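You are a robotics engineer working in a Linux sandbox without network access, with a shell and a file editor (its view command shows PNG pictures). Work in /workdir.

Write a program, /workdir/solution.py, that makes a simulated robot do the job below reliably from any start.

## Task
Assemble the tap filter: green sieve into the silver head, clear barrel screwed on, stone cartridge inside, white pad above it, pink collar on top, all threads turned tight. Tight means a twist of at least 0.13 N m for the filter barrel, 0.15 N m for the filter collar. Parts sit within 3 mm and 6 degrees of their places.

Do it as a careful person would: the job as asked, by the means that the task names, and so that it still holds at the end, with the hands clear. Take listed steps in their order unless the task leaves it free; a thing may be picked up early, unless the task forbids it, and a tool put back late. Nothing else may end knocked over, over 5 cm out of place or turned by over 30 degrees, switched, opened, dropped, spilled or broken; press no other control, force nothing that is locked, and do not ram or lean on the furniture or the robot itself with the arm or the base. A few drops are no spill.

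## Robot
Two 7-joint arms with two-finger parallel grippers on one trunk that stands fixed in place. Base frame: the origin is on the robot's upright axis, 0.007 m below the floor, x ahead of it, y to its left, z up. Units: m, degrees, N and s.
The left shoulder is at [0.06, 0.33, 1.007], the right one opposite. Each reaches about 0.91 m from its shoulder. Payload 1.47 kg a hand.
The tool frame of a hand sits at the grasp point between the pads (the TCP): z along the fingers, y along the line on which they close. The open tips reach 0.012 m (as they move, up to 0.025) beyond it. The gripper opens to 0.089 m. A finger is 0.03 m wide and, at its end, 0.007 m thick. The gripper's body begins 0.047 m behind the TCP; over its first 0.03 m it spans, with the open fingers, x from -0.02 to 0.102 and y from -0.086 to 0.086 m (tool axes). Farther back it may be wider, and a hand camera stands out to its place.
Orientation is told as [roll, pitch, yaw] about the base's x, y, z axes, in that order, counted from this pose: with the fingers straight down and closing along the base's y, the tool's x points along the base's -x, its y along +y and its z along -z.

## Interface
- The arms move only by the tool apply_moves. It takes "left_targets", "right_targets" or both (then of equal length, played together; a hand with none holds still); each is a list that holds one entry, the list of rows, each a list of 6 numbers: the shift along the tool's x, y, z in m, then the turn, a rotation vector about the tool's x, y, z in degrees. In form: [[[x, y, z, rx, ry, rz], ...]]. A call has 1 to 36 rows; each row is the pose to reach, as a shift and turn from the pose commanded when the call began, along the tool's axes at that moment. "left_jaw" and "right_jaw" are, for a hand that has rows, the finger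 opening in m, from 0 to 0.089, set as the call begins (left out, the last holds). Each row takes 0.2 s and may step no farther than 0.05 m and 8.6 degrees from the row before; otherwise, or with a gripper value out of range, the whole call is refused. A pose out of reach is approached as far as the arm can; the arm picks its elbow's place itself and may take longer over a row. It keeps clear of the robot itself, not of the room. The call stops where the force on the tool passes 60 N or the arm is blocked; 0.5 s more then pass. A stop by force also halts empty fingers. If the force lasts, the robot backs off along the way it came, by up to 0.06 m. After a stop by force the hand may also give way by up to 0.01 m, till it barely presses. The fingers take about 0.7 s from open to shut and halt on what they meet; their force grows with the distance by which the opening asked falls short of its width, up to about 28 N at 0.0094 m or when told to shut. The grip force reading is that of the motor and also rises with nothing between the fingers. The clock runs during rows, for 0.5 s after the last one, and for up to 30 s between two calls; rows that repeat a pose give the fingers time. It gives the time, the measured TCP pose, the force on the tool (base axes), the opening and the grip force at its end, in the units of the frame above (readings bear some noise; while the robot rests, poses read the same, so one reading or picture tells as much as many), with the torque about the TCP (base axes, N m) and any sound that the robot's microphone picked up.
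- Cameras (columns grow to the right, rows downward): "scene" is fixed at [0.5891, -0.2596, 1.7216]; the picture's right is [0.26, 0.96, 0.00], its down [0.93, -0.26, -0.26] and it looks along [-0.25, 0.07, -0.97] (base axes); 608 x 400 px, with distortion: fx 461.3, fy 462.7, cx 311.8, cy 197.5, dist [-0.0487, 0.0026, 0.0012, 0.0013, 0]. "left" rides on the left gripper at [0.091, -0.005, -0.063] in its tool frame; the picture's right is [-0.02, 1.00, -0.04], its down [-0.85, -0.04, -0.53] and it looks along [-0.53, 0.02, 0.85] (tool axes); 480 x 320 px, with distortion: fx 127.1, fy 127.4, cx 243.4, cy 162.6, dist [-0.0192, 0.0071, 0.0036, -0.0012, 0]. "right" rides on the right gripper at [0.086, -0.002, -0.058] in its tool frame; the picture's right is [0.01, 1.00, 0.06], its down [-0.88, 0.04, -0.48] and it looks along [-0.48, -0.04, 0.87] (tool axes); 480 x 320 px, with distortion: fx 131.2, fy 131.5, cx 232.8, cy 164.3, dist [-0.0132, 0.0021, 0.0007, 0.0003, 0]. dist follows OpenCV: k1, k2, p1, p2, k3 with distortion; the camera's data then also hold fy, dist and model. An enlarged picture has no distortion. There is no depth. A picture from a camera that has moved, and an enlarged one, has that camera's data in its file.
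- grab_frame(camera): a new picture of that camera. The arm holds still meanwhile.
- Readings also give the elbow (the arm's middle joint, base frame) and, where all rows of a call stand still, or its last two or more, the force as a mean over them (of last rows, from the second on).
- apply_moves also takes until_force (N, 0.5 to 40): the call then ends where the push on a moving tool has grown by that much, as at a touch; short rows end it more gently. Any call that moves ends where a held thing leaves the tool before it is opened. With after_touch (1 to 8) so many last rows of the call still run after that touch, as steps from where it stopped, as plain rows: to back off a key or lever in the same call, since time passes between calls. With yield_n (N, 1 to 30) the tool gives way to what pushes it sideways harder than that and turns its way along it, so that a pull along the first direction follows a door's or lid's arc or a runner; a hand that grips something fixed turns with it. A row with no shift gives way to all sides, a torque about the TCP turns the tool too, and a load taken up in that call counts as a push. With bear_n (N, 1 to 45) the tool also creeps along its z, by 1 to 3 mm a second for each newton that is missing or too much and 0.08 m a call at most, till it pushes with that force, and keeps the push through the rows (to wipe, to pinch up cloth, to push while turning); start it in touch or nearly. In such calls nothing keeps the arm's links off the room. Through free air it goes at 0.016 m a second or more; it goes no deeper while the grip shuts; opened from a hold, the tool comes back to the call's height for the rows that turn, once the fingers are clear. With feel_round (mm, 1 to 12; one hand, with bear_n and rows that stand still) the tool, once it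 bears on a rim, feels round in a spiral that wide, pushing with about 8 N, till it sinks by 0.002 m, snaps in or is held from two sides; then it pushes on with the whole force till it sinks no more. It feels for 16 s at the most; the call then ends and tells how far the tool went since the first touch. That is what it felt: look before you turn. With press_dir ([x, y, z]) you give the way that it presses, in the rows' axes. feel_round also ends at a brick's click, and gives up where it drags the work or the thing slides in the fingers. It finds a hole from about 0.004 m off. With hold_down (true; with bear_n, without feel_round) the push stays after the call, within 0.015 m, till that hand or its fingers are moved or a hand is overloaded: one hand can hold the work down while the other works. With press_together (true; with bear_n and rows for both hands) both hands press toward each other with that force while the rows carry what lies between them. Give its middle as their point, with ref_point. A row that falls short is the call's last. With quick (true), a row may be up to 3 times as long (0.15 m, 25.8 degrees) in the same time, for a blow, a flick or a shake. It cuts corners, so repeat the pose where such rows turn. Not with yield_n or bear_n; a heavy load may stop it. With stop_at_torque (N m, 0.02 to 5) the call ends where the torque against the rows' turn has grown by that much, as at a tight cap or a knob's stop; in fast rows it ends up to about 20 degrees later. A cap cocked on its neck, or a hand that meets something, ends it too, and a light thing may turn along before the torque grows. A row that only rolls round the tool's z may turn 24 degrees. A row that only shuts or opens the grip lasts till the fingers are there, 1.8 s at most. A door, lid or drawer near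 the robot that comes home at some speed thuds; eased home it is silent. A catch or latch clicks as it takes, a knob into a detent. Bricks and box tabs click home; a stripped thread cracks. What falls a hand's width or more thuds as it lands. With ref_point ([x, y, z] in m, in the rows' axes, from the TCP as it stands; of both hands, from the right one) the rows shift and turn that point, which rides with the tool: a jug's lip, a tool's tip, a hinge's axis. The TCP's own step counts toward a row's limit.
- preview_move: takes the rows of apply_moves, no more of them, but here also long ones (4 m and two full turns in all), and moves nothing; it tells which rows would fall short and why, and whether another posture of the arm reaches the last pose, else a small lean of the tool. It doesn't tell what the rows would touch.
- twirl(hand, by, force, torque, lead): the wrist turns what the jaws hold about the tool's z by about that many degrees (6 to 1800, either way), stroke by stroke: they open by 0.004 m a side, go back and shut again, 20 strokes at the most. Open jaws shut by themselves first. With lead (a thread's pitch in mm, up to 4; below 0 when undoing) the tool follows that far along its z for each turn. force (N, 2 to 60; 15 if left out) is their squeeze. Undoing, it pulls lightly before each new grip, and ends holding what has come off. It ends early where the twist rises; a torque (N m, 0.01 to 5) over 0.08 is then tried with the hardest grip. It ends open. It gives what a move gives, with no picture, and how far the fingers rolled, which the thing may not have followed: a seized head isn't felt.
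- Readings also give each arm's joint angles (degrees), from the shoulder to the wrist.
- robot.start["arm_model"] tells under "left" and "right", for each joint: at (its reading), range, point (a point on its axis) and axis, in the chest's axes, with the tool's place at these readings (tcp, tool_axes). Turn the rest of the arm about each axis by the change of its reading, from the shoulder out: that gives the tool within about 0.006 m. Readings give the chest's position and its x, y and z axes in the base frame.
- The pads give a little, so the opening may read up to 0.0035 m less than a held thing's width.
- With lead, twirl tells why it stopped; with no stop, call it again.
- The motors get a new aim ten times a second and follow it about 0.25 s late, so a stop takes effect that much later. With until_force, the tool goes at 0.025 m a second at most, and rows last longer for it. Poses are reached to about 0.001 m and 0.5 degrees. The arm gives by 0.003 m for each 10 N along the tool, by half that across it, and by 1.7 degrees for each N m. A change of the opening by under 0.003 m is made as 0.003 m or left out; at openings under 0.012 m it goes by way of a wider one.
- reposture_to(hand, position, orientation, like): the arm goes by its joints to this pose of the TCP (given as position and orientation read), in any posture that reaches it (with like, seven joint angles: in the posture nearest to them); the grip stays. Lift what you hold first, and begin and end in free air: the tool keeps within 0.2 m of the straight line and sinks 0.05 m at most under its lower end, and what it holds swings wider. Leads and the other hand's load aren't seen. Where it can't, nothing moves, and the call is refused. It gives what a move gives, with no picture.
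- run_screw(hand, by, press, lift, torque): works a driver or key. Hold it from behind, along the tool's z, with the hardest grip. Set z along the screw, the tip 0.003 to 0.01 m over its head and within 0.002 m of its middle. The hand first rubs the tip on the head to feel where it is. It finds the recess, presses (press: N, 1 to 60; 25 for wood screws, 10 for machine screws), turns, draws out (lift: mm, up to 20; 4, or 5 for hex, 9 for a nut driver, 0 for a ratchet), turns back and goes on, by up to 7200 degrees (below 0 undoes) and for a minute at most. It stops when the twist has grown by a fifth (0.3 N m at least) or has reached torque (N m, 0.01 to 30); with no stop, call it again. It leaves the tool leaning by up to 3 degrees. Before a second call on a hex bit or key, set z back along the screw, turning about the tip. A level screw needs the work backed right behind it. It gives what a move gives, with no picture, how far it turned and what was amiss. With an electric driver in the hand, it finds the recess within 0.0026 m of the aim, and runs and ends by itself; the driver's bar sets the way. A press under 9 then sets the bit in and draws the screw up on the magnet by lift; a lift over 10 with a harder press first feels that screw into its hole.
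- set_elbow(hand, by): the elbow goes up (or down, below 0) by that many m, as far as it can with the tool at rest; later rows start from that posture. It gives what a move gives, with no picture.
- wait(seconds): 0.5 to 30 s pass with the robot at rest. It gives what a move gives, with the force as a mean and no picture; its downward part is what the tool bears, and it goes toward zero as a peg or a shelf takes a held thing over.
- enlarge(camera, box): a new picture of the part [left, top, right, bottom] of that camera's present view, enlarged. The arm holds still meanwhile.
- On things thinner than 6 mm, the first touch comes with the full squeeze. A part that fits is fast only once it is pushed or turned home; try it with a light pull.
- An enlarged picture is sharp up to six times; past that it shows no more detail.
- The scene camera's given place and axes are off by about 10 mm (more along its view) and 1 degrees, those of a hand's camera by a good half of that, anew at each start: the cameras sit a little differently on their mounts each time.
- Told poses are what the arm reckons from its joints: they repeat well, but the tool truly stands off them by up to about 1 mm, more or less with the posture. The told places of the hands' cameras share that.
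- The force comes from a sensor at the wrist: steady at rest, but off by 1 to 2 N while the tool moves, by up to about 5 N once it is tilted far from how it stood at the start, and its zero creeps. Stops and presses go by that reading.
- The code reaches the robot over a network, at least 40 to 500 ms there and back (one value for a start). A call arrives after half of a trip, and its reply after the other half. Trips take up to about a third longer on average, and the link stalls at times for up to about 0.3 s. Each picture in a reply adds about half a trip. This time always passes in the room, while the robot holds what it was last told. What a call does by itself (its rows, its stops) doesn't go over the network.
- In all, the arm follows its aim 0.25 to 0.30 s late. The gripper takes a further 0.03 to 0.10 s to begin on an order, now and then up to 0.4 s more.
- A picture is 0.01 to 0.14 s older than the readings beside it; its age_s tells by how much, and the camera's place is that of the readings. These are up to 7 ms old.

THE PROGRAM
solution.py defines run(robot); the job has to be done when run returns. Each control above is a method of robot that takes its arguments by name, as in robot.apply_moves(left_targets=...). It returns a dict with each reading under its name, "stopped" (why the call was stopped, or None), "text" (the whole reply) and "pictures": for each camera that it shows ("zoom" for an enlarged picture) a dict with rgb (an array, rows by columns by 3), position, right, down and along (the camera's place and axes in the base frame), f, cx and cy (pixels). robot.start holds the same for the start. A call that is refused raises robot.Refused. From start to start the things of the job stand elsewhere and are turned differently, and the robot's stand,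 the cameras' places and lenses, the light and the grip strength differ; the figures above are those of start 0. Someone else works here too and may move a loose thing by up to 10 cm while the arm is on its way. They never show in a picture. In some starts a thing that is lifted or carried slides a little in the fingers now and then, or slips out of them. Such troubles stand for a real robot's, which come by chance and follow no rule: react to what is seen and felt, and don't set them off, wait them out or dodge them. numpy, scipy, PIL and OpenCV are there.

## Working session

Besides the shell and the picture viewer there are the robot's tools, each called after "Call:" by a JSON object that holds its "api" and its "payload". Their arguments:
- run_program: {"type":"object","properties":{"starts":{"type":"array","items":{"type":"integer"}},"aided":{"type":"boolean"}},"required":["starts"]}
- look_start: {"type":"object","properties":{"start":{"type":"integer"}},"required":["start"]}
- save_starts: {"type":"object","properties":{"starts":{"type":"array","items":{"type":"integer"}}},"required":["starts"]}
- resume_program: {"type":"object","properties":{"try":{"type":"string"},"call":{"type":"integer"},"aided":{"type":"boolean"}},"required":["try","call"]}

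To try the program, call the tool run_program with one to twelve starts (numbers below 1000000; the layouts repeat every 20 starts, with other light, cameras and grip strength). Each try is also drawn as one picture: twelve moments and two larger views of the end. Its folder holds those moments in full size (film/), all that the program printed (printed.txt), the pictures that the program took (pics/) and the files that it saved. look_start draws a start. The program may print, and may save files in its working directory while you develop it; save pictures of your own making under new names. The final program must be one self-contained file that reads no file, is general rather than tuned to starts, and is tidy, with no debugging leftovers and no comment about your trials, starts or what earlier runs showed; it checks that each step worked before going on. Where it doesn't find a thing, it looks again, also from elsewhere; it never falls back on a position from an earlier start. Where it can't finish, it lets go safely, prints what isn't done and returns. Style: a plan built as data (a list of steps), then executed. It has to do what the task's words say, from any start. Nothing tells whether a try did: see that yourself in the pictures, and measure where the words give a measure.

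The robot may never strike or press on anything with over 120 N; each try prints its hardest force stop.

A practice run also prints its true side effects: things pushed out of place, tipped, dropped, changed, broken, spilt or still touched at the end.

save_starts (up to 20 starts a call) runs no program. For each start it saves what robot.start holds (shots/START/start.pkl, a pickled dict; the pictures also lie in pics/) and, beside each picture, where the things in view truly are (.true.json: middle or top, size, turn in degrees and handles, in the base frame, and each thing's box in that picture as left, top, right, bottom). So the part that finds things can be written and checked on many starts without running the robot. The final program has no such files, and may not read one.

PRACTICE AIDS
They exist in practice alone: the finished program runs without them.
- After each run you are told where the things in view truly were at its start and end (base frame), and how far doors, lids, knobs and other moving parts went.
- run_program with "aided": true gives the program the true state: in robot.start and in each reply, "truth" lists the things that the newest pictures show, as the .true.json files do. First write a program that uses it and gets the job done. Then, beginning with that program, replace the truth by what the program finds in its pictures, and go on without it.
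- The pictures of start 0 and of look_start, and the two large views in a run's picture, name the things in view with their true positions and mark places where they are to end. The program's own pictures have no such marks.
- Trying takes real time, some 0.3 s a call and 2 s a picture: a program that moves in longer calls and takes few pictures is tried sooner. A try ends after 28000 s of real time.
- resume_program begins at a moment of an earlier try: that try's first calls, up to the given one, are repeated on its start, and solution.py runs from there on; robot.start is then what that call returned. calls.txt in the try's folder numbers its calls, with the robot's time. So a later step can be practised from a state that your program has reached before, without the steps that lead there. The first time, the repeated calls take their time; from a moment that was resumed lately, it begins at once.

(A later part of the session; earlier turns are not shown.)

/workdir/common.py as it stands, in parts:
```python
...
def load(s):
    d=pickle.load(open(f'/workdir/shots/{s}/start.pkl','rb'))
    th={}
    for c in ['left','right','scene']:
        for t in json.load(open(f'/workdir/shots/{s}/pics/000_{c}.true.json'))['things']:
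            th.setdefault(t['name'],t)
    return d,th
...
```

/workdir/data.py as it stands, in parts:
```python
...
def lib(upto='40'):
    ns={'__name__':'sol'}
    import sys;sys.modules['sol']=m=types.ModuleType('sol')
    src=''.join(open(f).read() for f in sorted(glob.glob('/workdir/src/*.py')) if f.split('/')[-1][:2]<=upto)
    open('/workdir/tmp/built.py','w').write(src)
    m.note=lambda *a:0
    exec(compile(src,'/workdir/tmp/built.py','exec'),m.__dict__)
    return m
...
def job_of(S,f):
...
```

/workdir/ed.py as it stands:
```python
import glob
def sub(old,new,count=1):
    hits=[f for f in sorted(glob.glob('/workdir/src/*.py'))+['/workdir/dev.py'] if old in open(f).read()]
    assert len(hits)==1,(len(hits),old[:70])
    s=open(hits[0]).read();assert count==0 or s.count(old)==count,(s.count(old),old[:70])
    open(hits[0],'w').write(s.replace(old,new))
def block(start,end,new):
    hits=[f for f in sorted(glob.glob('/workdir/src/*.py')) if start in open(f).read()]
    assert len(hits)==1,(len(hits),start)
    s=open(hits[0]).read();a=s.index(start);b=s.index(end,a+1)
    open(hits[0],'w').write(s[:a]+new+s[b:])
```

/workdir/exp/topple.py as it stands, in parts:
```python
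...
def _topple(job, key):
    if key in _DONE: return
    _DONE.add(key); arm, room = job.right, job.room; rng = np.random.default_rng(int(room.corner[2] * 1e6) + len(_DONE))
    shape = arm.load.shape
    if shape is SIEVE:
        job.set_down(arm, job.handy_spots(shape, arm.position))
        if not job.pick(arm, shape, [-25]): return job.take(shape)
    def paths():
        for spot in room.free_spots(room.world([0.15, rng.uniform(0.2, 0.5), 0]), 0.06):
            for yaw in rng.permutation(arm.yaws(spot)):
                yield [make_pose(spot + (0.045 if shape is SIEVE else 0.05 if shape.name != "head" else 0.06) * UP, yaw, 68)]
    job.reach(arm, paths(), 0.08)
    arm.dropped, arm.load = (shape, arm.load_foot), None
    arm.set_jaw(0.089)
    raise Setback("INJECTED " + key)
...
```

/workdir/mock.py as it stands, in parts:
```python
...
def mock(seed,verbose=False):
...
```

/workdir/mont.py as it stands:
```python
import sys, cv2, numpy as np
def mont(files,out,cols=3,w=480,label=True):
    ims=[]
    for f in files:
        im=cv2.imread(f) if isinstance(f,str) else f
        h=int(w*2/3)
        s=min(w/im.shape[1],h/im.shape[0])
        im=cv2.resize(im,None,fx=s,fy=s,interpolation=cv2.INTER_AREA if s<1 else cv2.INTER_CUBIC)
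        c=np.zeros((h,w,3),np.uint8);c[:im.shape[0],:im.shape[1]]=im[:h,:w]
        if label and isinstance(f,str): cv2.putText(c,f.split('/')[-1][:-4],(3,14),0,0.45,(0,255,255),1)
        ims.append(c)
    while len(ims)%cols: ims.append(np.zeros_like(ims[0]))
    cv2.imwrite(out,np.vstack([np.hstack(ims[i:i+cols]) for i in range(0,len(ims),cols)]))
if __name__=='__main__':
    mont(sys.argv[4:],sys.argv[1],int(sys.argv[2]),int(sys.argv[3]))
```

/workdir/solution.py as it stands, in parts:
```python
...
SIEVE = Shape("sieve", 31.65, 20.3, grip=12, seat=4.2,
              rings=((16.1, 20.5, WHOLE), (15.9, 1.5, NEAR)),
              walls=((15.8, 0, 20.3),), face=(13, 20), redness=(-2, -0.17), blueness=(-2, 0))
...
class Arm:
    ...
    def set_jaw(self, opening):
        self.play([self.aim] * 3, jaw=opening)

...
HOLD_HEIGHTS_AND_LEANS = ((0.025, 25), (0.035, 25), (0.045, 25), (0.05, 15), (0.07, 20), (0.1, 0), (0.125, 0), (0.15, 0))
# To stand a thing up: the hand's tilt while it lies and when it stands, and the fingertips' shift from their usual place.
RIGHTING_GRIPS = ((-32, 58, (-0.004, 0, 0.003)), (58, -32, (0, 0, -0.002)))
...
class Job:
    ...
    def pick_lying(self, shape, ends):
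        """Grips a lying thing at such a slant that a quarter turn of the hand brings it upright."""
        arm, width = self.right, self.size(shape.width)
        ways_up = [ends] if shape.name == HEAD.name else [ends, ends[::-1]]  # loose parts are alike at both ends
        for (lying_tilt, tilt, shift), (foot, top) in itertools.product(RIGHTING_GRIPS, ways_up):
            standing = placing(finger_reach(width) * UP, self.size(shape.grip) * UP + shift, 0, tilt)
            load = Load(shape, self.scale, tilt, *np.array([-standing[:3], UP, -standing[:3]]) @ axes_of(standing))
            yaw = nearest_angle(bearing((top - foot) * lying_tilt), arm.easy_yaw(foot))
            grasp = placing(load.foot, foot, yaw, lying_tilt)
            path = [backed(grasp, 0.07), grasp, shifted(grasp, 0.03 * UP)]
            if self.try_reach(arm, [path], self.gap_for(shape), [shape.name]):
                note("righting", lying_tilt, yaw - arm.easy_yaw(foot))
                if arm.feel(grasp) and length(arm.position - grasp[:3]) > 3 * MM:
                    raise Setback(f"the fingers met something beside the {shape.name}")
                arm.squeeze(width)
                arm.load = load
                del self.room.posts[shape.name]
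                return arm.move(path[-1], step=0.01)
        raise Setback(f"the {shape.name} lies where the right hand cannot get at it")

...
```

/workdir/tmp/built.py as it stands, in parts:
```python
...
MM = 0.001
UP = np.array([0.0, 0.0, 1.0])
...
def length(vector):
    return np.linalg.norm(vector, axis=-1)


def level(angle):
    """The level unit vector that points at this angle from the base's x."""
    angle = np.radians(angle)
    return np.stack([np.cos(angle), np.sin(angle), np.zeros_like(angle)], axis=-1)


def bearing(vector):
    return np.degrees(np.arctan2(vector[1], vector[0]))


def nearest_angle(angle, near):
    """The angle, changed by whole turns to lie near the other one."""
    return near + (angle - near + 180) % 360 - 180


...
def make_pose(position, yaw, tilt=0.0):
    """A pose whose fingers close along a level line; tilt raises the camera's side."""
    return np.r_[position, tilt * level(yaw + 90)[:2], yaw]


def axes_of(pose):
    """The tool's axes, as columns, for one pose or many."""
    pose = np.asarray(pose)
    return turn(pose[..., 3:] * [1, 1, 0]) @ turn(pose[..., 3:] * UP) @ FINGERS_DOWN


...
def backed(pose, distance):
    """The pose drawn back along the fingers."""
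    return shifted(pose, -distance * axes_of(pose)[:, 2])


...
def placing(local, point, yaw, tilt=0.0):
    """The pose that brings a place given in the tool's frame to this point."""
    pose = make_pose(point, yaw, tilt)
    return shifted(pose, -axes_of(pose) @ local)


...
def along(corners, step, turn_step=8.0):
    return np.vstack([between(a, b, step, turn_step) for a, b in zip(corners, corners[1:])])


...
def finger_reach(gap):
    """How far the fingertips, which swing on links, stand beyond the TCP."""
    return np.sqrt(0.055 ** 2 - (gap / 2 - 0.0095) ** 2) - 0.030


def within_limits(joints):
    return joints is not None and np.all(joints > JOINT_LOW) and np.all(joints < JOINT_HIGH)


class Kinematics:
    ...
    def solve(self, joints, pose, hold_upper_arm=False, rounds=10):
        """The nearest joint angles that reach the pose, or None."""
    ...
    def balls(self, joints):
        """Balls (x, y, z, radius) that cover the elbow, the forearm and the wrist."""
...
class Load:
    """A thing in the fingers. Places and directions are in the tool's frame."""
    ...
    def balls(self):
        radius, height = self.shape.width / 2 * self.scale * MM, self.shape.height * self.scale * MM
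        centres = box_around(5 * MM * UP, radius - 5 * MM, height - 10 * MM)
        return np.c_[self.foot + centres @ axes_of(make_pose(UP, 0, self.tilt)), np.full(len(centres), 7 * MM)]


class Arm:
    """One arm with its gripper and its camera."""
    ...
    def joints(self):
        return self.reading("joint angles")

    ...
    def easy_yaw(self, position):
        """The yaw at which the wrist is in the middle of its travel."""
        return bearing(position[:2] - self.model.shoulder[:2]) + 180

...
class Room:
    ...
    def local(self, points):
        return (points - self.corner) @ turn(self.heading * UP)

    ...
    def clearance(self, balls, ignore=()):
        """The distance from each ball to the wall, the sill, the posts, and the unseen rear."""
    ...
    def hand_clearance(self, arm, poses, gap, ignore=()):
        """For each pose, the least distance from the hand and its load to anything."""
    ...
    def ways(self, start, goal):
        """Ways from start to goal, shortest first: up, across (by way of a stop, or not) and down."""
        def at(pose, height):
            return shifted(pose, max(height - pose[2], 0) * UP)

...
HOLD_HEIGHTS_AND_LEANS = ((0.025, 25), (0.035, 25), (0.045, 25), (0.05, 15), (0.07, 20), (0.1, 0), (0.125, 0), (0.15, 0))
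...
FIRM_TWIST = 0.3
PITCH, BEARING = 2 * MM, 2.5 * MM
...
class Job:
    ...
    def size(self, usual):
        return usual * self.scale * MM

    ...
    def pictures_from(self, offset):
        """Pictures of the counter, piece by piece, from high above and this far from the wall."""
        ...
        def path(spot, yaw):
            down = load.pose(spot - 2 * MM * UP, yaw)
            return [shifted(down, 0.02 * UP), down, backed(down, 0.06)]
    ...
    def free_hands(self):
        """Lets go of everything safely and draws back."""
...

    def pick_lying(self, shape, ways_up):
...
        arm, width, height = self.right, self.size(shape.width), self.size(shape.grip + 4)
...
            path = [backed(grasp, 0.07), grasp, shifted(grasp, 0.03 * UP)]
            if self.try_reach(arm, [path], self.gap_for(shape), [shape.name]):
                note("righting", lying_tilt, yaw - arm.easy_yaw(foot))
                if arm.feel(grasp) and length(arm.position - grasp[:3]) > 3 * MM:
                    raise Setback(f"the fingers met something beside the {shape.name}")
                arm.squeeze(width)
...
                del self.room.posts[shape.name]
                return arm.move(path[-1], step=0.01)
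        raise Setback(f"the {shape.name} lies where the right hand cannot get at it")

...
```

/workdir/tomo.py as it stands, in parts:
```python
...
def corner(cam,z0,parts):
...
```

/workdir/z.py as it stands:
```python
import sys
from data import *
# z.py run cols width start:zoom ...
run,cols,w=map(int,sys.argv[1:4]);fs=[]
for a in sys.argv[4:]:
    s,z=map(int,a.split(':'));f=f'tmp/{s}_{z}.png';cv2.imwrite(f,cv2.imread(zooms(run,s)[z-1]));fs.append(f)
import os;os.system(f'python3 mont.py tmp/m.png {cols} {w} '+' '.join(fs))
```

```bash
cd /workdir && python3 - <<'EOF'
from ed import *
block('# To stand a thing up:','FIRM_TWIST','''RIGHTING_TILTS = ((-28, 62), (58, -32), (-14, 62), (40, -32), (0, 62))  # the hand's, before and after it stands a thing up
''')
block('''    def pick_lying(self''','''            path = [backed(grasp, 0.07)''','''    def pick_lying(self, shape, ways_up):
        """Grips a lying thing so that tilting the hand brings it about upright, in one of these ways (foot, top)."""
        arm, width, height = self.right, self.size(shape.width), self.size(shape.grip + 2)
        tips = (finger_reach(width) - 4 * MM) * UP
        for (foot, top), (lying_tilt, tilt) in itertools.product(ways_up, RIGHTING_TILTS):
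            axis = level(bearing(top - foot))
            yaw = nearest_angle(bearing(axis * (lying_tilt - tilt)), arm.easy_yaw(foot))
            grasp = placing(tips, foot + height * axis, yaw, lying_tilt)
''')
sub('''                arm.load = load
                del self''','''                up = UP @ axes_of(make_pose(foot, yaw, tilt))
                arm.load = Load(shape, self.scale, tilt, foot=tips - height * up, axis=up, seen_foot=None)
                del self''')
sub('self.size(shape.grip + 2)','self.size(shape.grip + 4)')
EOF
python3 m11.py 0 20 2>&1 | cut -c1-300 | tail -40
```

```text
Counter({'ok': 70, 'the sieve lies where the right hand cannot get at it pick_lying': 4, 'the cartridge lies where the right hand cannot get at it pick_lying': 4, 'the head lies where the right hand cannot get at it pick_lying': 2})
```

```bash
cd /workdir && python3 - <<'EOF'
s=open('exp/topple.py').read()
s=s.replace('''                yield [make_pose(spot + (0.045 if shape is SIEVE else 0.05 if shape.name != "head" else 0.06) * UP, yaw, 68)]''',
'''                yield [placing(arm.load.foot, spot + (0.026 if shape is SIEVE else 0.022) * UP, yaw, 62)]''')
s=s.replace('''    arm.dropped, arm.load = (shape, arm.load_foot), None
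    arm.set_jaw(0.089)''','''    arm.dropped, arm.load = (shape, arm.load_foot), None
    arm.set_jaw(arm.gap + 0.004); arm.set_jaw(0.07)''')
open('exp/topple.py','w').write(s)
EOF
cat src/*.py dev.py exp/topple.py > solution.py
```

```text
(no output)
```

Call:
{"api": "run_program", "payload": {"starts": [104,106,110,111,112,114], "aided": true}}

```text
start 104: the program ran to its end; ended at 607 s after 395 calls; force stops 0; side effects: none; picture: runs/047_start104/film.png
truly, at the start (base frame, m): filter head middle [0.598, -0.181, 0.752], turned 126.0 degrees; filter sieve middle [0.451, -0.128, 0.75], turned 116.0 degrees; stone cartridge middle [0.547, -0.289, 0.756], turned -3.0 degrees; filter pad middle [0.473, -0.325, 0.745], turned -117.0 degrees; filter barrel middle [0.617, 0.001, 0.766], turned -74.0 degrees; filter collar middle [0.49, -0.491, 0.752], turned -160.0 degrees; kitchen scale tare button middle [0.633, 0.2, 0.759], slid to -0.0 (shut 0.0, open 0.002); dial middle [0.743, -0.042, 0.788], turned to 0.0 degrees (shut 0.0, open 355.0); kitchen timer middle [0.743, -0.042, 0.757], turned -117.0 degrees; kitchen scale middle [0.734, 0.185, 0.749], turned -131.0 degrees
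truly, at the end (base frame, m): filter head middle [0.615, -0.323, 0.762], turned -135.0 degrees; filter sieve middle [0.609, -0.316, 0.762], turned 45.0 degrees; stone cartridge middle [0.543, -0.285, 0.756], turned -1.0 degrees; filter pad middle [0.473, -0.325, 0.745], turned -117.0 degrees; filter barrel middle [0.594, -0.301, 0.762], turned 45.0 degrees; filter collar middle [0.49, -0.491, 0.752], turned -160.0 degrees
truly, parts that move: kitchen scale tare button slides from 0 (shut) to 2 (open) mm: -0 at the start, -0 to -0 on the way, -0 at the end; dial turns from 0 (shut) to 355 (open) degrees: 0 at the start, 0 to 0 on the way, 0 at the end; rice cooker heat dial turns from 210 (shut) to 0 (open) degrees: 210 at the start, 210 to 210 on the way, 210 at the end; food cupboard door turns from 0 (shut) to 88 (open) degrees: 0 at the start, 0 to 0 on the way, 0 at the end; top drawer slides from 0 (shut) to 380 (open) mm: 0 at the start, 0 to 0 on the way, 0 at the end; middle drawer slides from 0 (shut) to 380 (open) mm: 54.6 at the start, 54.6 to 54.6 on the way, 54.6 at the end
Setback while trying to put the sieve into the head: INJECTED sieve
Setback while trying to screw the barrel on: INJECTED barrel
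Setback while trying to turn the barrel tight: INJECTED stackbarrel
Setback while trying to turn the barrel tight: the head lies where the right hand cannot get at it
Setback while trying to turn the barrel tight: the head lies where the right hand cannot get at it
Setback while trying to turn the barrel tight: the head lies where the right hand cannot get at it
Not done: turn the barrel tight; check the barrel's seat; put the cartridge into the barrel; lay the pad on the cartridge; screw the collar on; turn the collar tight; check the collar's seat; take the hands away

start 106: the program ran to its end; ended at 661 s after 405 calls; force stops 0; side effects: none; picture: runs/047_start106/film.png
truly, at the start (base frame, m): filter head middle [0.644, 0.165, 0.753], turned -54.0 degrees; filter sieve middle [0.46, 0.121, 0.751], turned -179.0 degrees; stone cartridge middle [0.536, 0.029, 0.757], turned -126.0 degrees; filter pad middle [0.526, -0.113, 0.746], turned 86.0 degrees; filter barrel middle [0.513, 0.128, 0.767], turned 155.0 degrees; filter collar middle [0.663, -0.05, 0.754], turned 60.0 degrees; kitchen scale tare button middle [0.59, 0.342, 0.76], slid to -0.0 (shut 0.0, open 0.002); kitchen scale middle [0.69, 0.366, 0.75], turned -109.0 degrees; measuring jug middle [0.8, -0.074, 0.813], turned -87.0 degrees; top drawer middle [0.55, 0.339, 0.611], slid to 0.0267 (shut 0.0, open 0.38)
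truly, at the end (base frame, m): filter head middle [0.549, -0.04, 0.764], turned 164.0 degrees; filter sieve middle [0.54, -0.078, 0.759], turned 146.0 degrees; stone cartridge middle [0.477, 0.073, 0.757], turned -127.0 degrees; filter pad middle [0.514, -0.134, 0.746], turned 91.0 degrees; filter barrel middle [0.541, -0.07, 0.764], turned -16.0 degrees; filter collar middle [0.663, -0.05, 0.754], turned 60.0 degrees
truly, parts that move: kitchen scale tare button slides from 0 (shut) to 2 (open) mm: -0 at the start, -0 to -0 on the way, -0 at the end; top drawer slides from 0 (shut) to 380 (open) mm: 26.7 at the start, 26.7 to 26.7 on the way, 26.7 at the end; food cupboard door turns from 0 (shut) to 88 (open) degrees: 0 at the start, 0 to 0 on the way, 0 at the end; dial turns from 0 (shut) to 355 (open) degrees: 0 at the start, 0 to 0 on the way, 0 at the end; rice cooker heat dial turns from 210 (shut) to 0 (open) degrees: 210 at the start, 210 to 210 on the way, 210 at the end
Setback while trying to calibrate the right camera: the camera's views do not agree
Setback while trying to put the sieve into the head: INJECTED sieve
Setback while trying to screw the barrel on: INJECTED barrel
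Setback while trying to turn the barrel tight: INJECTED stackbarrel
Setback while trying to turn the barrel tight: the head is not to be seen where it should be
Setback while trying to turn the barrel tight: the head is not to be seen where it should be
Setback while trying to turn the barrel tight: the head is not to be seen where it should be
Not done: turn the barrel tight; check the barrel's seat; put the cartridge into the barrel; lay the pad on the cartridge; screw the collar on; turn the collar tight; check the collar's seat; take the hands away

start 110: the program ran to its end; ended at 658 s after 377 calls; force stops 0; side effects: none; picture: runs/047_start110/film.png
truly, at the start (base frame, m): filter head middle [0.503, -0.077, 0.768], turned 68.0 degrees; filter sieve middle [0.475, -0.338, 0.766], turned -8.0 degrees; stone cartridge middle [0.472, -0.216, 0.772], turned -42.0 degrees; filter pad middle [0.335, -0.409, 0.761], turned 69.0 degrees; filter barrel middle [0.427, -0.037, 0.782], turned -16.0 degrees; filter collar middle [0.543, -0.258, 0.768], turned -50.0 degrees; measuring jug middle [0.662, -0.283, 0.828], turned -145.0 degrees; kitchen scale tare button middle [0.594, 0.066, 0.775], slid to -0.0 (shut 0.0, open 0.002); dial middle [0.704, -0.122, 0.803], turned to 0.0 degrees (shut 0.0, open 355.0); rice cooker heat dial middle [0.764, -0.392, 0.807], turned to 210.0 degrees (shut 210.0, open 0.0); kitchen scale middle [0.66, 0.144, 0.765], turned -73.0 degrees; kitchen timer middle [0.704, -0.122, 0.773], turned -122.0 degrees
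truly, at the end (base frame, m): filter head middle [0.46, -0.098, 0.779], turned -15.0 degrees; filter sieve middle [0.451, -0.133, 0.773], turned -35.0 degrees; stone cartridge middle [0.472, -0.216, 0.772], turned -42.0 degrees; filter pad middle [0.335, -0.409, 0.761], turned 69.0 degrees; filter barrel middle [0.453, -0.127, 0.778], turned 166.0 degrees; filter collar middle [0.543, -0.258, 0.768], turned -50.0 degrees; measuring jug middle [0.662, -0.283, 0.828], turned -145.0 degrees
truly, parts that move: kitchen scale tare button slides from 0 (shut) to 2 (open) mm: -0 at the start, -0 to -0 on the way, -0 at the end; dial turns from 0 (shut) to 355 (open) degrees: 0 at the start, 0 to 0 on the way, 0 at the end; rice cooker heat dial turns from 210 (shut) to 0 (open) degrees: 210 at the start, 210 to 210 on the way, 210 at the end; top drawer slides from 0 (shut) to 380 (open) mm: 0 at the start, 0 to 0 on the way, 0 at the end; food cupboard door turns from 0 (shut) to 88 (open) degrees: 0 at the start, 0 to 0 on the way, 0 at the end; middle drawer slides from 0 (shut) to 380 (open) mm: 32.9 at the start, 32.9 to 32.9 on the way, 32.9 at the end
Setback while trying to calibrate the right camera: the barrel is not to be seen where it should be
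Setback while trying to put the sieve into the head: INJECTED sieve
Setback while trying to screw the barrel on: INJECTED barrel
Setback while trying to turn the barrel tight: INJECTED stackbarrel
Setback while trying to turn the barrel tight: the head is not to be seen where it should be
Setback while trying to turn the barrel tight: the head is not to be seen where it should be
Setback while trying to turn the barrel tight: the head is not to be seen where it should be
Not done: turn the barrel tight; check the barrel's seat; put the cartridge into the barrel; lay the pad on the cartridge; screw the collar on; turn the collar tight; check the collar's seat; take the hands away

start 111: the program ran to its end; ended at 1229 s after 698 calls; force stops 0; side effects: none; picture: runs/047_start111/film.png
truly, at the start (base frame, m): filter head middle [0.472, -0.371, 0.762], turned -142.0 degrees; filter sieve middle [0.384, -0.263, 0.76], turned -112.0 degrees; stone cartridge middle [0.503, -0.502, 0.766], turned 117.0 degrees; filter pad middle [0.559, -0.386, 0.755], turned 109.0 degrees; filter barrel middle [0.496, -0.214, 0.777], turned -146.0 degrees; filter collar middle [0.553, -0.291, 0.762], turned -36.0 degrees; kitchen scale tare button middle [0.63, -0.088, 0.768], slid to -0.0 (shut 0.0, open 0.002); dial middle [0.649, -0.224, 0.797], turned to 0.0 degrees (shut 0.0, open 355.0); kitchen scale middle [0.709, -0.023, 0.758], turned -83.0 degrees; kitchen timer middle [0.649, -0.224, 0.766], turned -127.0 degrees; top drawer middle [0.593, 0.048, 0.619], slid to 0.0 (shut 0.0, open 0.38); measuring jug middle [0.69, -0.347, 0.821], turned -129.0 degrees
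truly, at the end (base frame, m): filter head middle [0.495, -0.192, 0.762], turned 57.0 degrees; filter sieve middle [0.495, -0.193, 0.764], turned 132.0 degrees; stone cartridge middle [0.495, -0.193, 0.792], turned 79.0 degrees; filter pad middle [0.496, -0.194, 0.815], turned 167.0 degrees; filter barrel middle [0.495, -0.192, 0.794], turned 169.0 degrees; filter collar middle [0.495, -0.192, 0.826], turned -54.0 degrees; dial middle [0.649, -0.224, 0.797], turned to 0.0 degrees (shut 0.0, open 355.0); measuring jug middle [0.69, -0.347, 0.821], turned -129.0 degrees; kitchen timer middle [0.649, -0.224, 0.766], turned -127.0 degrees
truly, parts that move: kitchen scale tare button slides from 0 (shut) to 2 (open) mm: -0 at the start, -0 to -0 on the way, -0 at the end; dial turns from 0 (shut) to 355 (open) degrees: 0 at the start, 0 to 0 on the way, 0 at the end; top drawer slides from 0 (shut) to 380 (open) mm: 0 at the start, 0 to 0 on the way, 0 at the end; rice cooker heat dial turns from 210 (shut) to 0 (open) degrees: 210 at the start, 210 to 210 on the way, 210 at the end; food cupboard door turns from 0 (shut) to 88 (open) degrees: 0 at the start, 0 to 0 on the way, 0 at the end
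Setback while trying to put the sieve into the head: the right hand finds no free way
Setback while trying to screw the barrel on: INJECTED barrel
Setback while trying to turn the barrel tight: INJECTED stackbarrel
Setback while trying to put the cartridge into the barrel: INJECTED cartridge
Setback while trying to turn the collar tight: INJECTED stackcollar
The tap filter is assembled.

start 112: the program ran to its end; ended at 594 s after 391 calls; force stops 0; side effects: none; picture: runs/047_start112/film.png
truly, at the start (base frame, m): filter head middle [0.574, -0.226, 0.759], turned 112.0 degrees; filter sieve middle [0.407, -0.504, 0.756], turned 52.0 degrees; stone cartridge middle [0.561, -0.349, 0.763], turned 154.0 degrees; filter pad middle [0.492, -0.544, 0.752], turned -24.0 degrees; filter barrel middle [0.444, -0.424, 0.773], turned -114.0 degrees; filter collar middle [0.469, -0.347, 0.759], turned -129.0 degrees; measuring jug middle [0.684, -0.476, 0.819], turned -129.0 degrees; kitchen scale tare button middle [0.708, -0.133, 0.766], slid to -0.0 (shut 0.0, open 0.002); kitchen scale middle [0.777, -0.057, 0.756], turned -75.0 degrees; dial middle [0.749, -0.265, 0.794], turned to 0.0 degrees (shut 0.0, open 355.0)
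truly, at the end (base frame, m): filter head middle [0.519, -0.296, 0.769], turned -172.0 degrees; filter sieve middle [0.519, -0.303, 0.769], turned 12.0 degrees; stone cartridge middle [0.569, -0.358, 0.763], turned 155.0 degrees; filter pad middle [0.492, -0.544, 0.752], turned -24.0 degrees; filter barrel middle [0.523, -0.326, 0.769], turned -172.0 degrees; filter collar middle [0.469, -0.347, 0.759], turned -129.0 degrees
truly, parts that move: kitchen scale tare button slides from 0 (shut) to 2 (open) mm: -0 at the start, -0 to -0 on the way, -0 at the end; dial turns from 0 (shut) to 355 (open) degrees: 0 at the start, 0 to 0 on the way, 0 at the end; top drawer slides from 0 (shut) to 380 (open) mm: 64.8 at the start, 64.8 to 64.8 on the way, 64.8 at the end; food cupboard door turns from 0 (shut) to 88 (open) degrees: 0 at the start, 0 to 0 on the way, 0 at the end; rice cooker heat dial turns from 210 (shut) to 0 (open) degrees: 210 at the start, 210 to 210 on the way, 210 at the end
Setback while trying to put the sieve into the head: INJECTED sieve
Setback while trying to put the sieve into the head: the sieve is not to be seen where it should be
Setback while trying to screw the barrel on: INJECTED barrel
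Setback while trying to turn the barrel tight: INJECTED stackbarrel
Setback while trying to turn the barrel tight: the head is not to be seen where it should be
Setback while trying to turn the barrel tight: the head is not to be seen where it should be
Setback while trying to turn the barrel tight: the head is not to be seen where it should be
Not done: turn the barrel tight; check the barrel's seat; put the cartridge into the barrel; lay the pad on the cartridge; screw the collar on; turn the collar tight; check the collar's seat; take the hands away

start 114: the program ran to its end; ended at 239 s after 89 calls; force stops 0; side effects: the hand isn't clear of tf head; picture: runs/047_start114/film.png
truly, at the start (base frame, m): filter head middle [0.532, -0.293, 0.756], turned 167.0 degrees; filter sieve middle [0.609, -0.104, 0.754], turned 154.0 degrees; stone cartridge middle [0.47, -0.112, 0.76], turned -125.0 degrees; filter pad middle [0.464, -0.431, 0.749], turned 69.0 degrees; filter barrel middle [0.504, 0.009, 0.771], turned 133.0 degrees; filter collar middle [0.639, -0.258, 0.757], turned 141.0 degrees; dial middle [0.682, 0.021, 0.792], turned to 0.0 degrees (shut 0.0, open 355.0); kitchen scale tare button middle [0.639, 0.162, 0.763], slid to -0.0 (shut 0.0, open 0.002); kitchen timer middle [0.682, 0.021, 0.761], turned -126.0 degrees; kitchen scale middle [0.734, 0.199, 0.753], turned -101.0 degrees; measuring jug middle [0.753, -0.208, 0.816], turned -95.0 degrees; top drawer middle [0.593, 0.22, 0.614], slid to 0.0 (shut 0.0, open 0.38)
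truly, at the end (base frame, m): filter head middle [0.532, -0.293, 0.756], turned 167.0 degrees; filter sieve middle [0.559, -0.11, 0.76], turned 177.0 degrees; stone cartridge middle [0.47, -0.112, 0.76], turned -125.0 degrees; filter pad middle [0.464, -0.431, 0.749], turned 69.0 degrees; filter barrel middle [0.504, 0.009, 0.771], turned 133.0 degrees; filter collar middle [0.639, -0.258, 0.757], turned 141.0 degrees; measuring jug middle [0.753, -0.208, 0.816], turned -95.0 degrees; dial middle [0.682, 0.021, 0.792], turned to 0.0 degrees (shut 0.0, open 355.0); kitchen timer middle [0.682, 0.021, 0.761], turned -126.0 degrees; kitchen scale tare button middle [0.639, 0.162, 0.763], slid to -0.0 (shut 0.0, open 0.002); rice cooker heat dial middle [0.902, -0.252, 0.797], turned to 210.0 degrees (shut 210.0, open 0.0); food cupboard door middle [0.421, -0.253, 0.46], turned to 0.0 degrees (shut 0.0, open 88.0); kitchen scale middle [0.734, 0.199, 0.753], turned -101.0 degrees; top drawer middle [0.593, 0.22, 0.614], slid to 0.0 (shut 0.0, open 0.38)
truly, parts that move: dial turns from 0 (shut) to 355 (open) degrees: 0 at the start, 0 to 0 on the way, 0 at the end; kitchen scale tare button slides from 0 (shut) to 2 (open) mm: -0 at the start, -0 to -0 on the way, -0 at the end; top drawer slides from 0 (shut) to 380 (open) mm: 0 at the start, 0 to 0 on the way, 0 at the end; rice cooker heat dial turns from 210 (shut) to 0 (open) degrees: 210 at the start, 210 to 210 on the way, 210 at the end; food cupboard door turns from 0 (shut) to 88 (open) degrees: 0 at the start, 0 to 0 on the way, 0 at the end
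Setback while trying to put the sieve into the head: INJECTED sieve
Setback while trying to put the sieve into the head: not found standing on the counter: collar, sieve, cartridge, pad, barrel, head
Setback while trying to put the sieve into the head: not found standing on the counter: collar, sieve, cartridge, pad, barrel, head
Setback while trying to put the sieve into the head: not found standing on the counter: collar, sieve, cartridge, pad, barrel, head
Setback while trying to let go safely: the right hand finds no free way
Not done: put the sieve into the head; screw the barrel on; turn the barrel tight; check the barrel's seat; put the cartridge into the barrel; lay the pad on the cartridge; screw the collar on; turn the collar tight; check the collar's seat; take the hands away
```

```bash
cd /workdir && for s in 104 106 110 111 112 114; do echo "== $s"; grep -E "SETBACK|TEXT|lying|righting|AFTER" runs/047_start$s/log.txt | sed 's/<genexpr>//; s/is not to be seen where it should be/NOTSEEN/;s/SETBACK//' | cut -c1-110; done; python3 z.py 47 3 480 $(for s in 104 106 110 112; do echo $s:$(( $(grep "INJECTED stackb" runs/047_start$s/log.txt | awk '{print $5}') + 1 )); done)
```

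```text
== 104
    call 83 zoom 25 INJECTED sieve < drop_in bring_over _t _topple _si2
   lying sieve 1.319 [-0.01  0.02  0.02] -64.000
   lying sieve 1.248 [ 0.   -0.    0.02] 120.000
   righting -28 112.605
   AFTER sieve 0
    call 213 zoom 42 INJECTED barrel < screw_on bring_over _t _topple _si2
   lying barrel 0.887 [-0.02  0.03  0.02] -56.000
   lying barrel 1.087 [-0.    0.    0.02] -56.000
   righting -28 116.534
   AFTER barrel 0
    call 370 zoom 63 INJECTED stackbarrel < attempt tighten _pk _topple _si2
   lying head 0.805 [-0.03  0.04  0.02] 136.000
   lying head 0.783 [-0.    0.    0.02] 136.000
    call 377 zoom 65 the head lies where the right hand cannot get at it < recover _s stand_up pick_lying _si2
   lying head 0.799 [-0.03  0.04  0.02] 136.000
   lying head 0.783 [-0.   -0.    0.02] 136.000
    call 384 zoom 67 the head lies where the right hand cannot get at it < recover _s stand_up pick_lying _si2
   lying head 0.762 [-0.03  0.04  0.02] 136.000
   lying head 0.789 [0.   0.   0.02] 136.000
    call 391 zoom 69 the head lies where the right hand cannot get at it < recover _s stand_up pick_lying _si2
== 106
    call 35 zoom 14 the camera's views do not agree <  attempt calibrate solve_camera _si2
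    call 134 zoom 43 INJECTED sieve < drop_in bring_over _t _topple _si2
   lying sieve 1.453 [-0.01  0.01  0.02] -24.000
   lying sieve 1.467 [0.   0.   0.02] -24.000
   righting -28 135.394
   AFTER sieve 0
    call 195 zoom 60 INJECTED barrel < screw_on bring_over _t _topple _si2
   lying barrel 1.073 [-0.03  0.02  0.02] 144.000
   lying barrel 1.488 [0.   0.   0.02] 144.000
   righting -28 101.867
   AFTER barrel 0
    call 332 zoom 78 INJECTED stackbarrel < attempt tighten _pk _topple _si2
   AFTER head 90
    call 370 zoom 95 the head NOTSEEN < _pk pick glance sight _si2
    call 387 zoom 103 the head NOTSEEN < _pk pick glance sight _si2
    call 401 zoom 111 the head NOTSEEN < _pk pick glance sight _si2
== 110
    call 32 zoom 9 the barrel NOTSEEN <  attempt calibrate sight _si2
    call 118 zoom 38 INJECTED sieve < drop_in bring_over _t _topple _si2
   lying sieve 1.435 [-0.02  0.    0.02] -24.000
   lying sieve 1.407 [ 0.   -0.    0.02] -24.000
   righting -28 134.637
   AFTER sieve 0
    call 201 zoom 55 INJECTED barrel < screw_on bring_over _t _topple _si2
   lying barrel 0.846 [-0.02 -0.03  0.02] -120.000
   lying barrel 1.431 [0.   0.   0.02] -120.000
   righting -28 -140.525
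   AFTER barrel 0
    call 318 zoom 76 INJECTED stackbarrel < attempt tighten _pk _topple _si2
   AFTER head 91
    call 345 zoom 85 the head NOTSEEN < _pk pick glance sight _si2
    call 359 zoom 93 the head NOTSEEN < _pk pick glance sight _si2
    call 373 zoom 101 the head NOTSEEN < _pk pick glance sight _si2
== 111
    call 92 zoom 25 the right hand finds no free way < bring_over _t _topple reach _si2
    call 152 zoom 40 INJECTED barrel < screw_on bring_over _t _topple _si2
   lying barrel 1.444 [0.01 0.04 0.02] 72.000
   lying barrel 1.767 [-0.    0.    0.02] 72.000
   righting -28 88.174
   AFTER barrel 0
    call 273 zoom 61 INJECTED stackbarrel < attempt tighten _pk _topple _si2
   lying head 0.917 [-0.    0.02  0.02] 88.000
   lying head 0.990 [ 0.   -0.    0.02] 88.000
   righting -28 101.404
   AFTER head 0
    call 434 zoom 77 INJECTED cartridge < drop_in bring_over _t _topple _si2
   AFTER cartridge 0
    call 584 zoom 103 INJECTED stackcollar < attempt tighten _pk _topple _si2
   lying head 0.756 [ 0.01 -0.03  0.03] -72.000
   lying head 0.871 [ 0.   -0.    0.03] -72.000
   righting -28 -91.285
   AFTER head 0
== 112
    call 78 zoom 25 INJECTED sieve < drop_in bring_over _t _topple _si2
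   lying sieve 1.460 [-0.02  0.01  0.02] -40.000
   lying sieve 1.416 [ 0.   -0.    0.02] -40.000
   righting -28 135.534
   AFTER sieve 0
    call 120 zoom 36 the sieve NOTSEEN < pick _c close_on sight _si2
    call 200 zoom 53 INJECTED barrel < screw_on bring_over _t _topple _si2
   lying barrel 1.119 [-0.02  0.03  0.02] 120.000
   lying barrel 1.583 [ 0.   -0.    0.02] 120.000
   righting -28 105.945
   AFTER barrel 0
    call 327 zoom 71 INJECTED stackbarrel < attempt tighten _pk _topple _si2
   AFTER head 90
    call 354 zoom 83 the head NOTSEEN < pick _c close_on sight _si2
    call 368 zoom 91 the head NOTSEEN < _pk pick glance sight _si2
    call 387 zoom 102 the head NOTSEEN < pick _c close_on sight _si2
== 114
    call 79 zoom 25 INJECTED sieve < drop_in bring_over _t _topple _si2
   AFTER sieve 90
    call 83 zoom 25 not found standing on the counter: collar, sieve, cartridge, pad, barrel, head <  attempt 
    call 85 zoom 25 not found standing on the counter: collar, sieve, cartridge, pad, barrel, head <  attempt 
    call 87 zoom 25 not found standing on the counter: collar, sieve, cartridge, pad, barrel, head <  attempt 
    call 89 zoom 25 the right hand finds no free way < give_up withdraw rest reach _si2
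```

View /workdir/tmp/m.png

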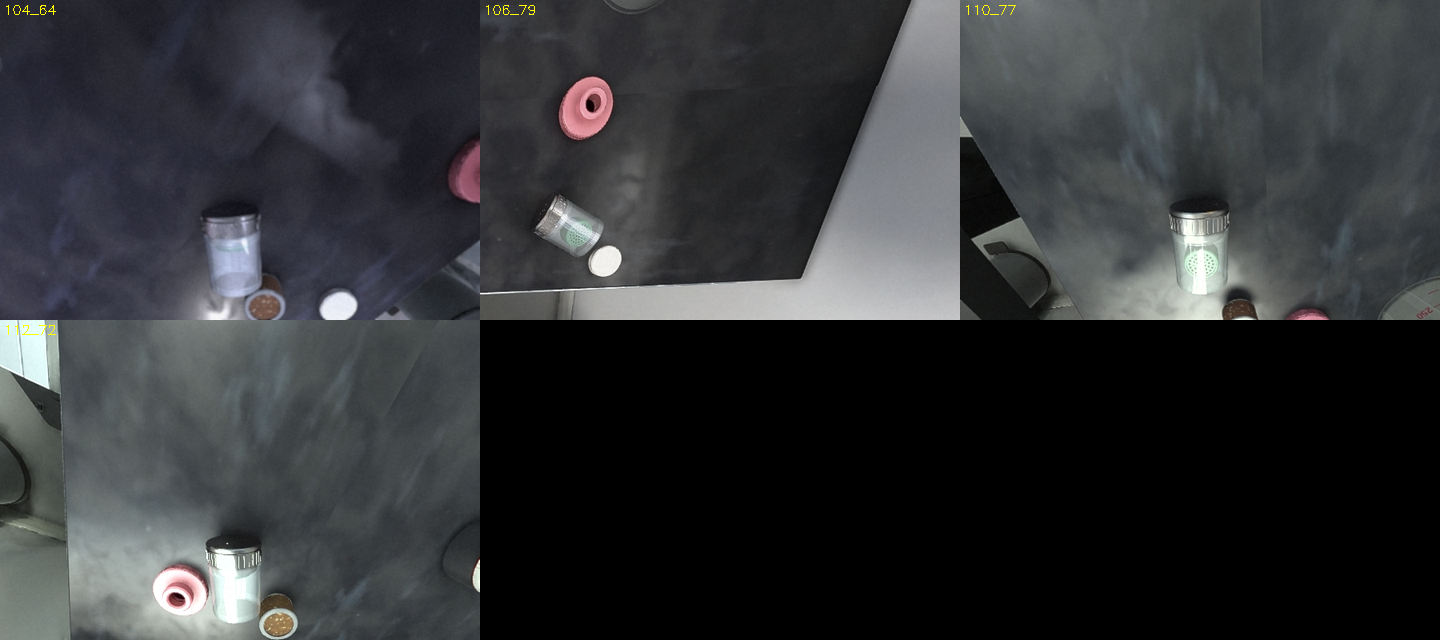

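```bash
cd /workdir && cat > y4.py <<'EOF'
from data import *
import collections,sys
np.set_printoptions(suppress=True,precision=3,linewidth=200)
S=lib('50');j=job_of(S,sys.argv[1]);room=r=j.room;arm=a=j.right
print(a.aim,r.local(a.position),a.joints.round(),a.gap,a.load)
print(r.hand_clearance(a,a.aim,a.gap),r.hand_clearance(a,a.aim,0.04),r.clearance(a.model.balls(a.joints)).round(3))
place=np.r_[a.model.shoulder[:2],r.corner[2]+.34]+.36*S.level(r.heading+30);path=[S.make_pose(place,a.easy_yaw(place))];gap=.04
out=[]
for corners in room.ways(arm.aim,path[0]):
    poses=S.along([arm.aim,*corners],.01);h=room.hand_clearance(arm,poses,gap)
    if h.min()<min(.015,h[0]-.002,h[-1]-.002): out.append('hand');continue
    q=arm.joints;res='ok'
    for i,p in enumerate(S.along([arm.aim]*6+[*corners,*path],.04,12)):
        q2=arm.model.solve(q-np.clip(q,-10,10)*S.UPPER_ARM,p,True)
        if q2 is None: res='noik';break
        if abs(q2-q).max()>35: res='jump%d'%(abs(q2-q).argmax()+1);break
        if not S.within_limits(q2): res='lim%d'%(np.argmax((q2<S.JOINT_LOW)|(q2>S.JOINT_HIGH))+1);break
        cl=room.clearance(arm.model.balls(q2))
        if cl.min()<S.ARM_MARGIN: res='arm%d'%cl.argmin();break
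        q=q2
    out.append(res+'@%d'%i)
print(collections.Counter(out))
EOF
python3 y4.py runs/047_start114/state83.pkl; grep -B4 "INJECTED sieve" runs/047_start114/log.txt | cut -c1-150;  grep -B4 -A4 "do not agree" runs/047_start106/log.txt | cut -c1-150
```

```text
[  0.549  -0.177   0.797  61.737  -4.49  265.68 ] [0.147 0.324 0.053] [  -3.   32.   -2.  119.   76.   66. -147.] 0.0888 None
[0.015] [0.015] [0.115 0.147 0.068 0.097 0.073 0.015 0.031 0.03  0.025 0.081]
Counter({'arm8@5': 101, 'hand': 26})
   pick sieve right call 63 uv [0.22 0.39] yaw-easy 75 tilt -25 [ 30  42   2  78 -25  73 -54]
   pre [0. 0. 0.] 1.000
   walk right 9 [ 30.  42.   3.  78. -25.  73. -54.]
   walked [   1.   36.    1.  117.   81.   62. -149.] [ 0.3  -0.23 -0.43]
   SETBACK call 79 zoom 25 INJECTED sieve < drop_in bring_over _t _topple _si2
   MAP col[-14.   1.] sie[-12.  -2.] car[-13.  -1.] pad[-12.   1.] bar[-12.  -2.] hea[-14.  -2.] z0 9.0 scale 0.970/0.984
## call 15 t=16 cpu=5 feel the counter's height
## call 19 t=34 cpu=5 calibrate the right camera
   calibrating on cartridge
   SETBACK call 35 zoom 14 the camera's views do not agree < <genexpr> attempt calibrate solve_camera _si2
   calibrating on pad
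   camera [ 1.85 -8.56  2.71  0.32  0.    0.14] 0.982 2.593 9
## call 64 t=89 cpu=10 measure where things stand
   walk right 5 [ 65. -22. -25. 127. -29.  49.  40.]
```

```bash
cd /workdir && cat > m12.py <<'EOF'
from mock import *
import copy,collections
def trial(seed):
    snaps=[];mv=getattr(S,'_mv',None) or S.Arm.move;S._mv=mv;J=[]
    ji=getattr(S,'_ji',None) or S.Job.__init__;S._ji=ji
    def init(j,r): ji(j,r);J[:]=[j]
    S.Job.__init__=init
    def move(a,*c,**k):
        mv(a,*c,**k)
        if S.length(a.aim[3:5])>8 and a.aim[2]<J[0].room.corner[2]+.2 or J[0].room.local(a.aim[:3])[1]<.2: snaps.append((copy.deepcopy(J[0]),a.side,traceback.extract_stack()[-2].name,traceback.extract_stack()[-3].name))
    S.Arm.move=move
    job,W,ev,bad,t=mock(seed);S.Arm.move=mv;out=[]
    for j,side,by,by2 in snaps:
        j.left.load=j.right.load=None;a=getattr(j,side);at=a.aim
        try: j.free_hands();j.room.leeway=0;assert j.pictures_from(0.34) or j.pictures_from(0.2) or j.pictures_from(0.5),'no lookout';out.append('ok')
        except (S.Setback,AssertionError) as e: out.append('%d %s %s %s %s %s lean %.0f'%(seed,e,side,by,by2,j.room.local(at[:3]).round(2),S.length(at[3:5])))
    return out
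import multiprocessing as mp
with mp.Pool(2) as P: R=P.map(trial,range(int(sys.argv[1]),int(sys.argv[2])),1)
for k,v in collections.Counter(x for r in R for x in r).items(): print(v,k)
EOF
time python3 m12.py 0 20 2>&1 | cut -c1-200 | tail -30
```

```text
Traceback (most recent call last):
  File "/workdir/m12.py", line 15, in trial
    try: j.free_hands();j.room.leeway=0;assert j.pictures_from(0.34) or j.pictures_from(0.2) or j.pictures_from(0.5),'no lookout';out.append('ok')
         ~~~~~~~~~~~~^^
  File "/workdir/tmp/built.py", line 1443, in free_hands
    arm.play(self.room.way_back(arm, 0.02 if arm.load else 0.07))
    ~~~~~~~~^^^^^^^^^^^^^^^^^^^^^^^^^^^^^^^^^^^^^^^^^^^^^^^^^^^^^
  File "/workdir/mock.py", line 40, in play
    for p in list(poses[::3])+[poses[-1]]:
                               ~~~~~^^^^
IndexError: index -1 is out of bounds for axis 0 with size 0
"""

The above exception was the direct cause of the following exception:

Traceback (most recent call last):
  File "/workdir/m12.py", line 19, in <module>
    with mp.Pool(2) as P: R=P.map(trial,range(int(sys.argv[1]),int(sys.argv[2])),1)
                            ~~~~~^^^^^^^^^^^^^^^^^^^^^^^^^^^^^^^^^^^^^^^^^^^^^^^^^^
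IndexError: index -1 is out of bounds for axis 0 with size 0
real	0m44.838s
user	1m26.462s
sys	0m0.139s
```

```bash
cd /workdir && sed -i 's/for p in list(poses\[::3\])+\[poses\[-1\]\]:/for p in list(poses[::3])+list(poses[-1:]):/' mock.py && time python3 m12.py 0 20 2>&1 | cut -c1-200 | tail -30
```

```text
353 ok
real	0m45.288s
user	1m28.025s
sys	0m0.226s
```

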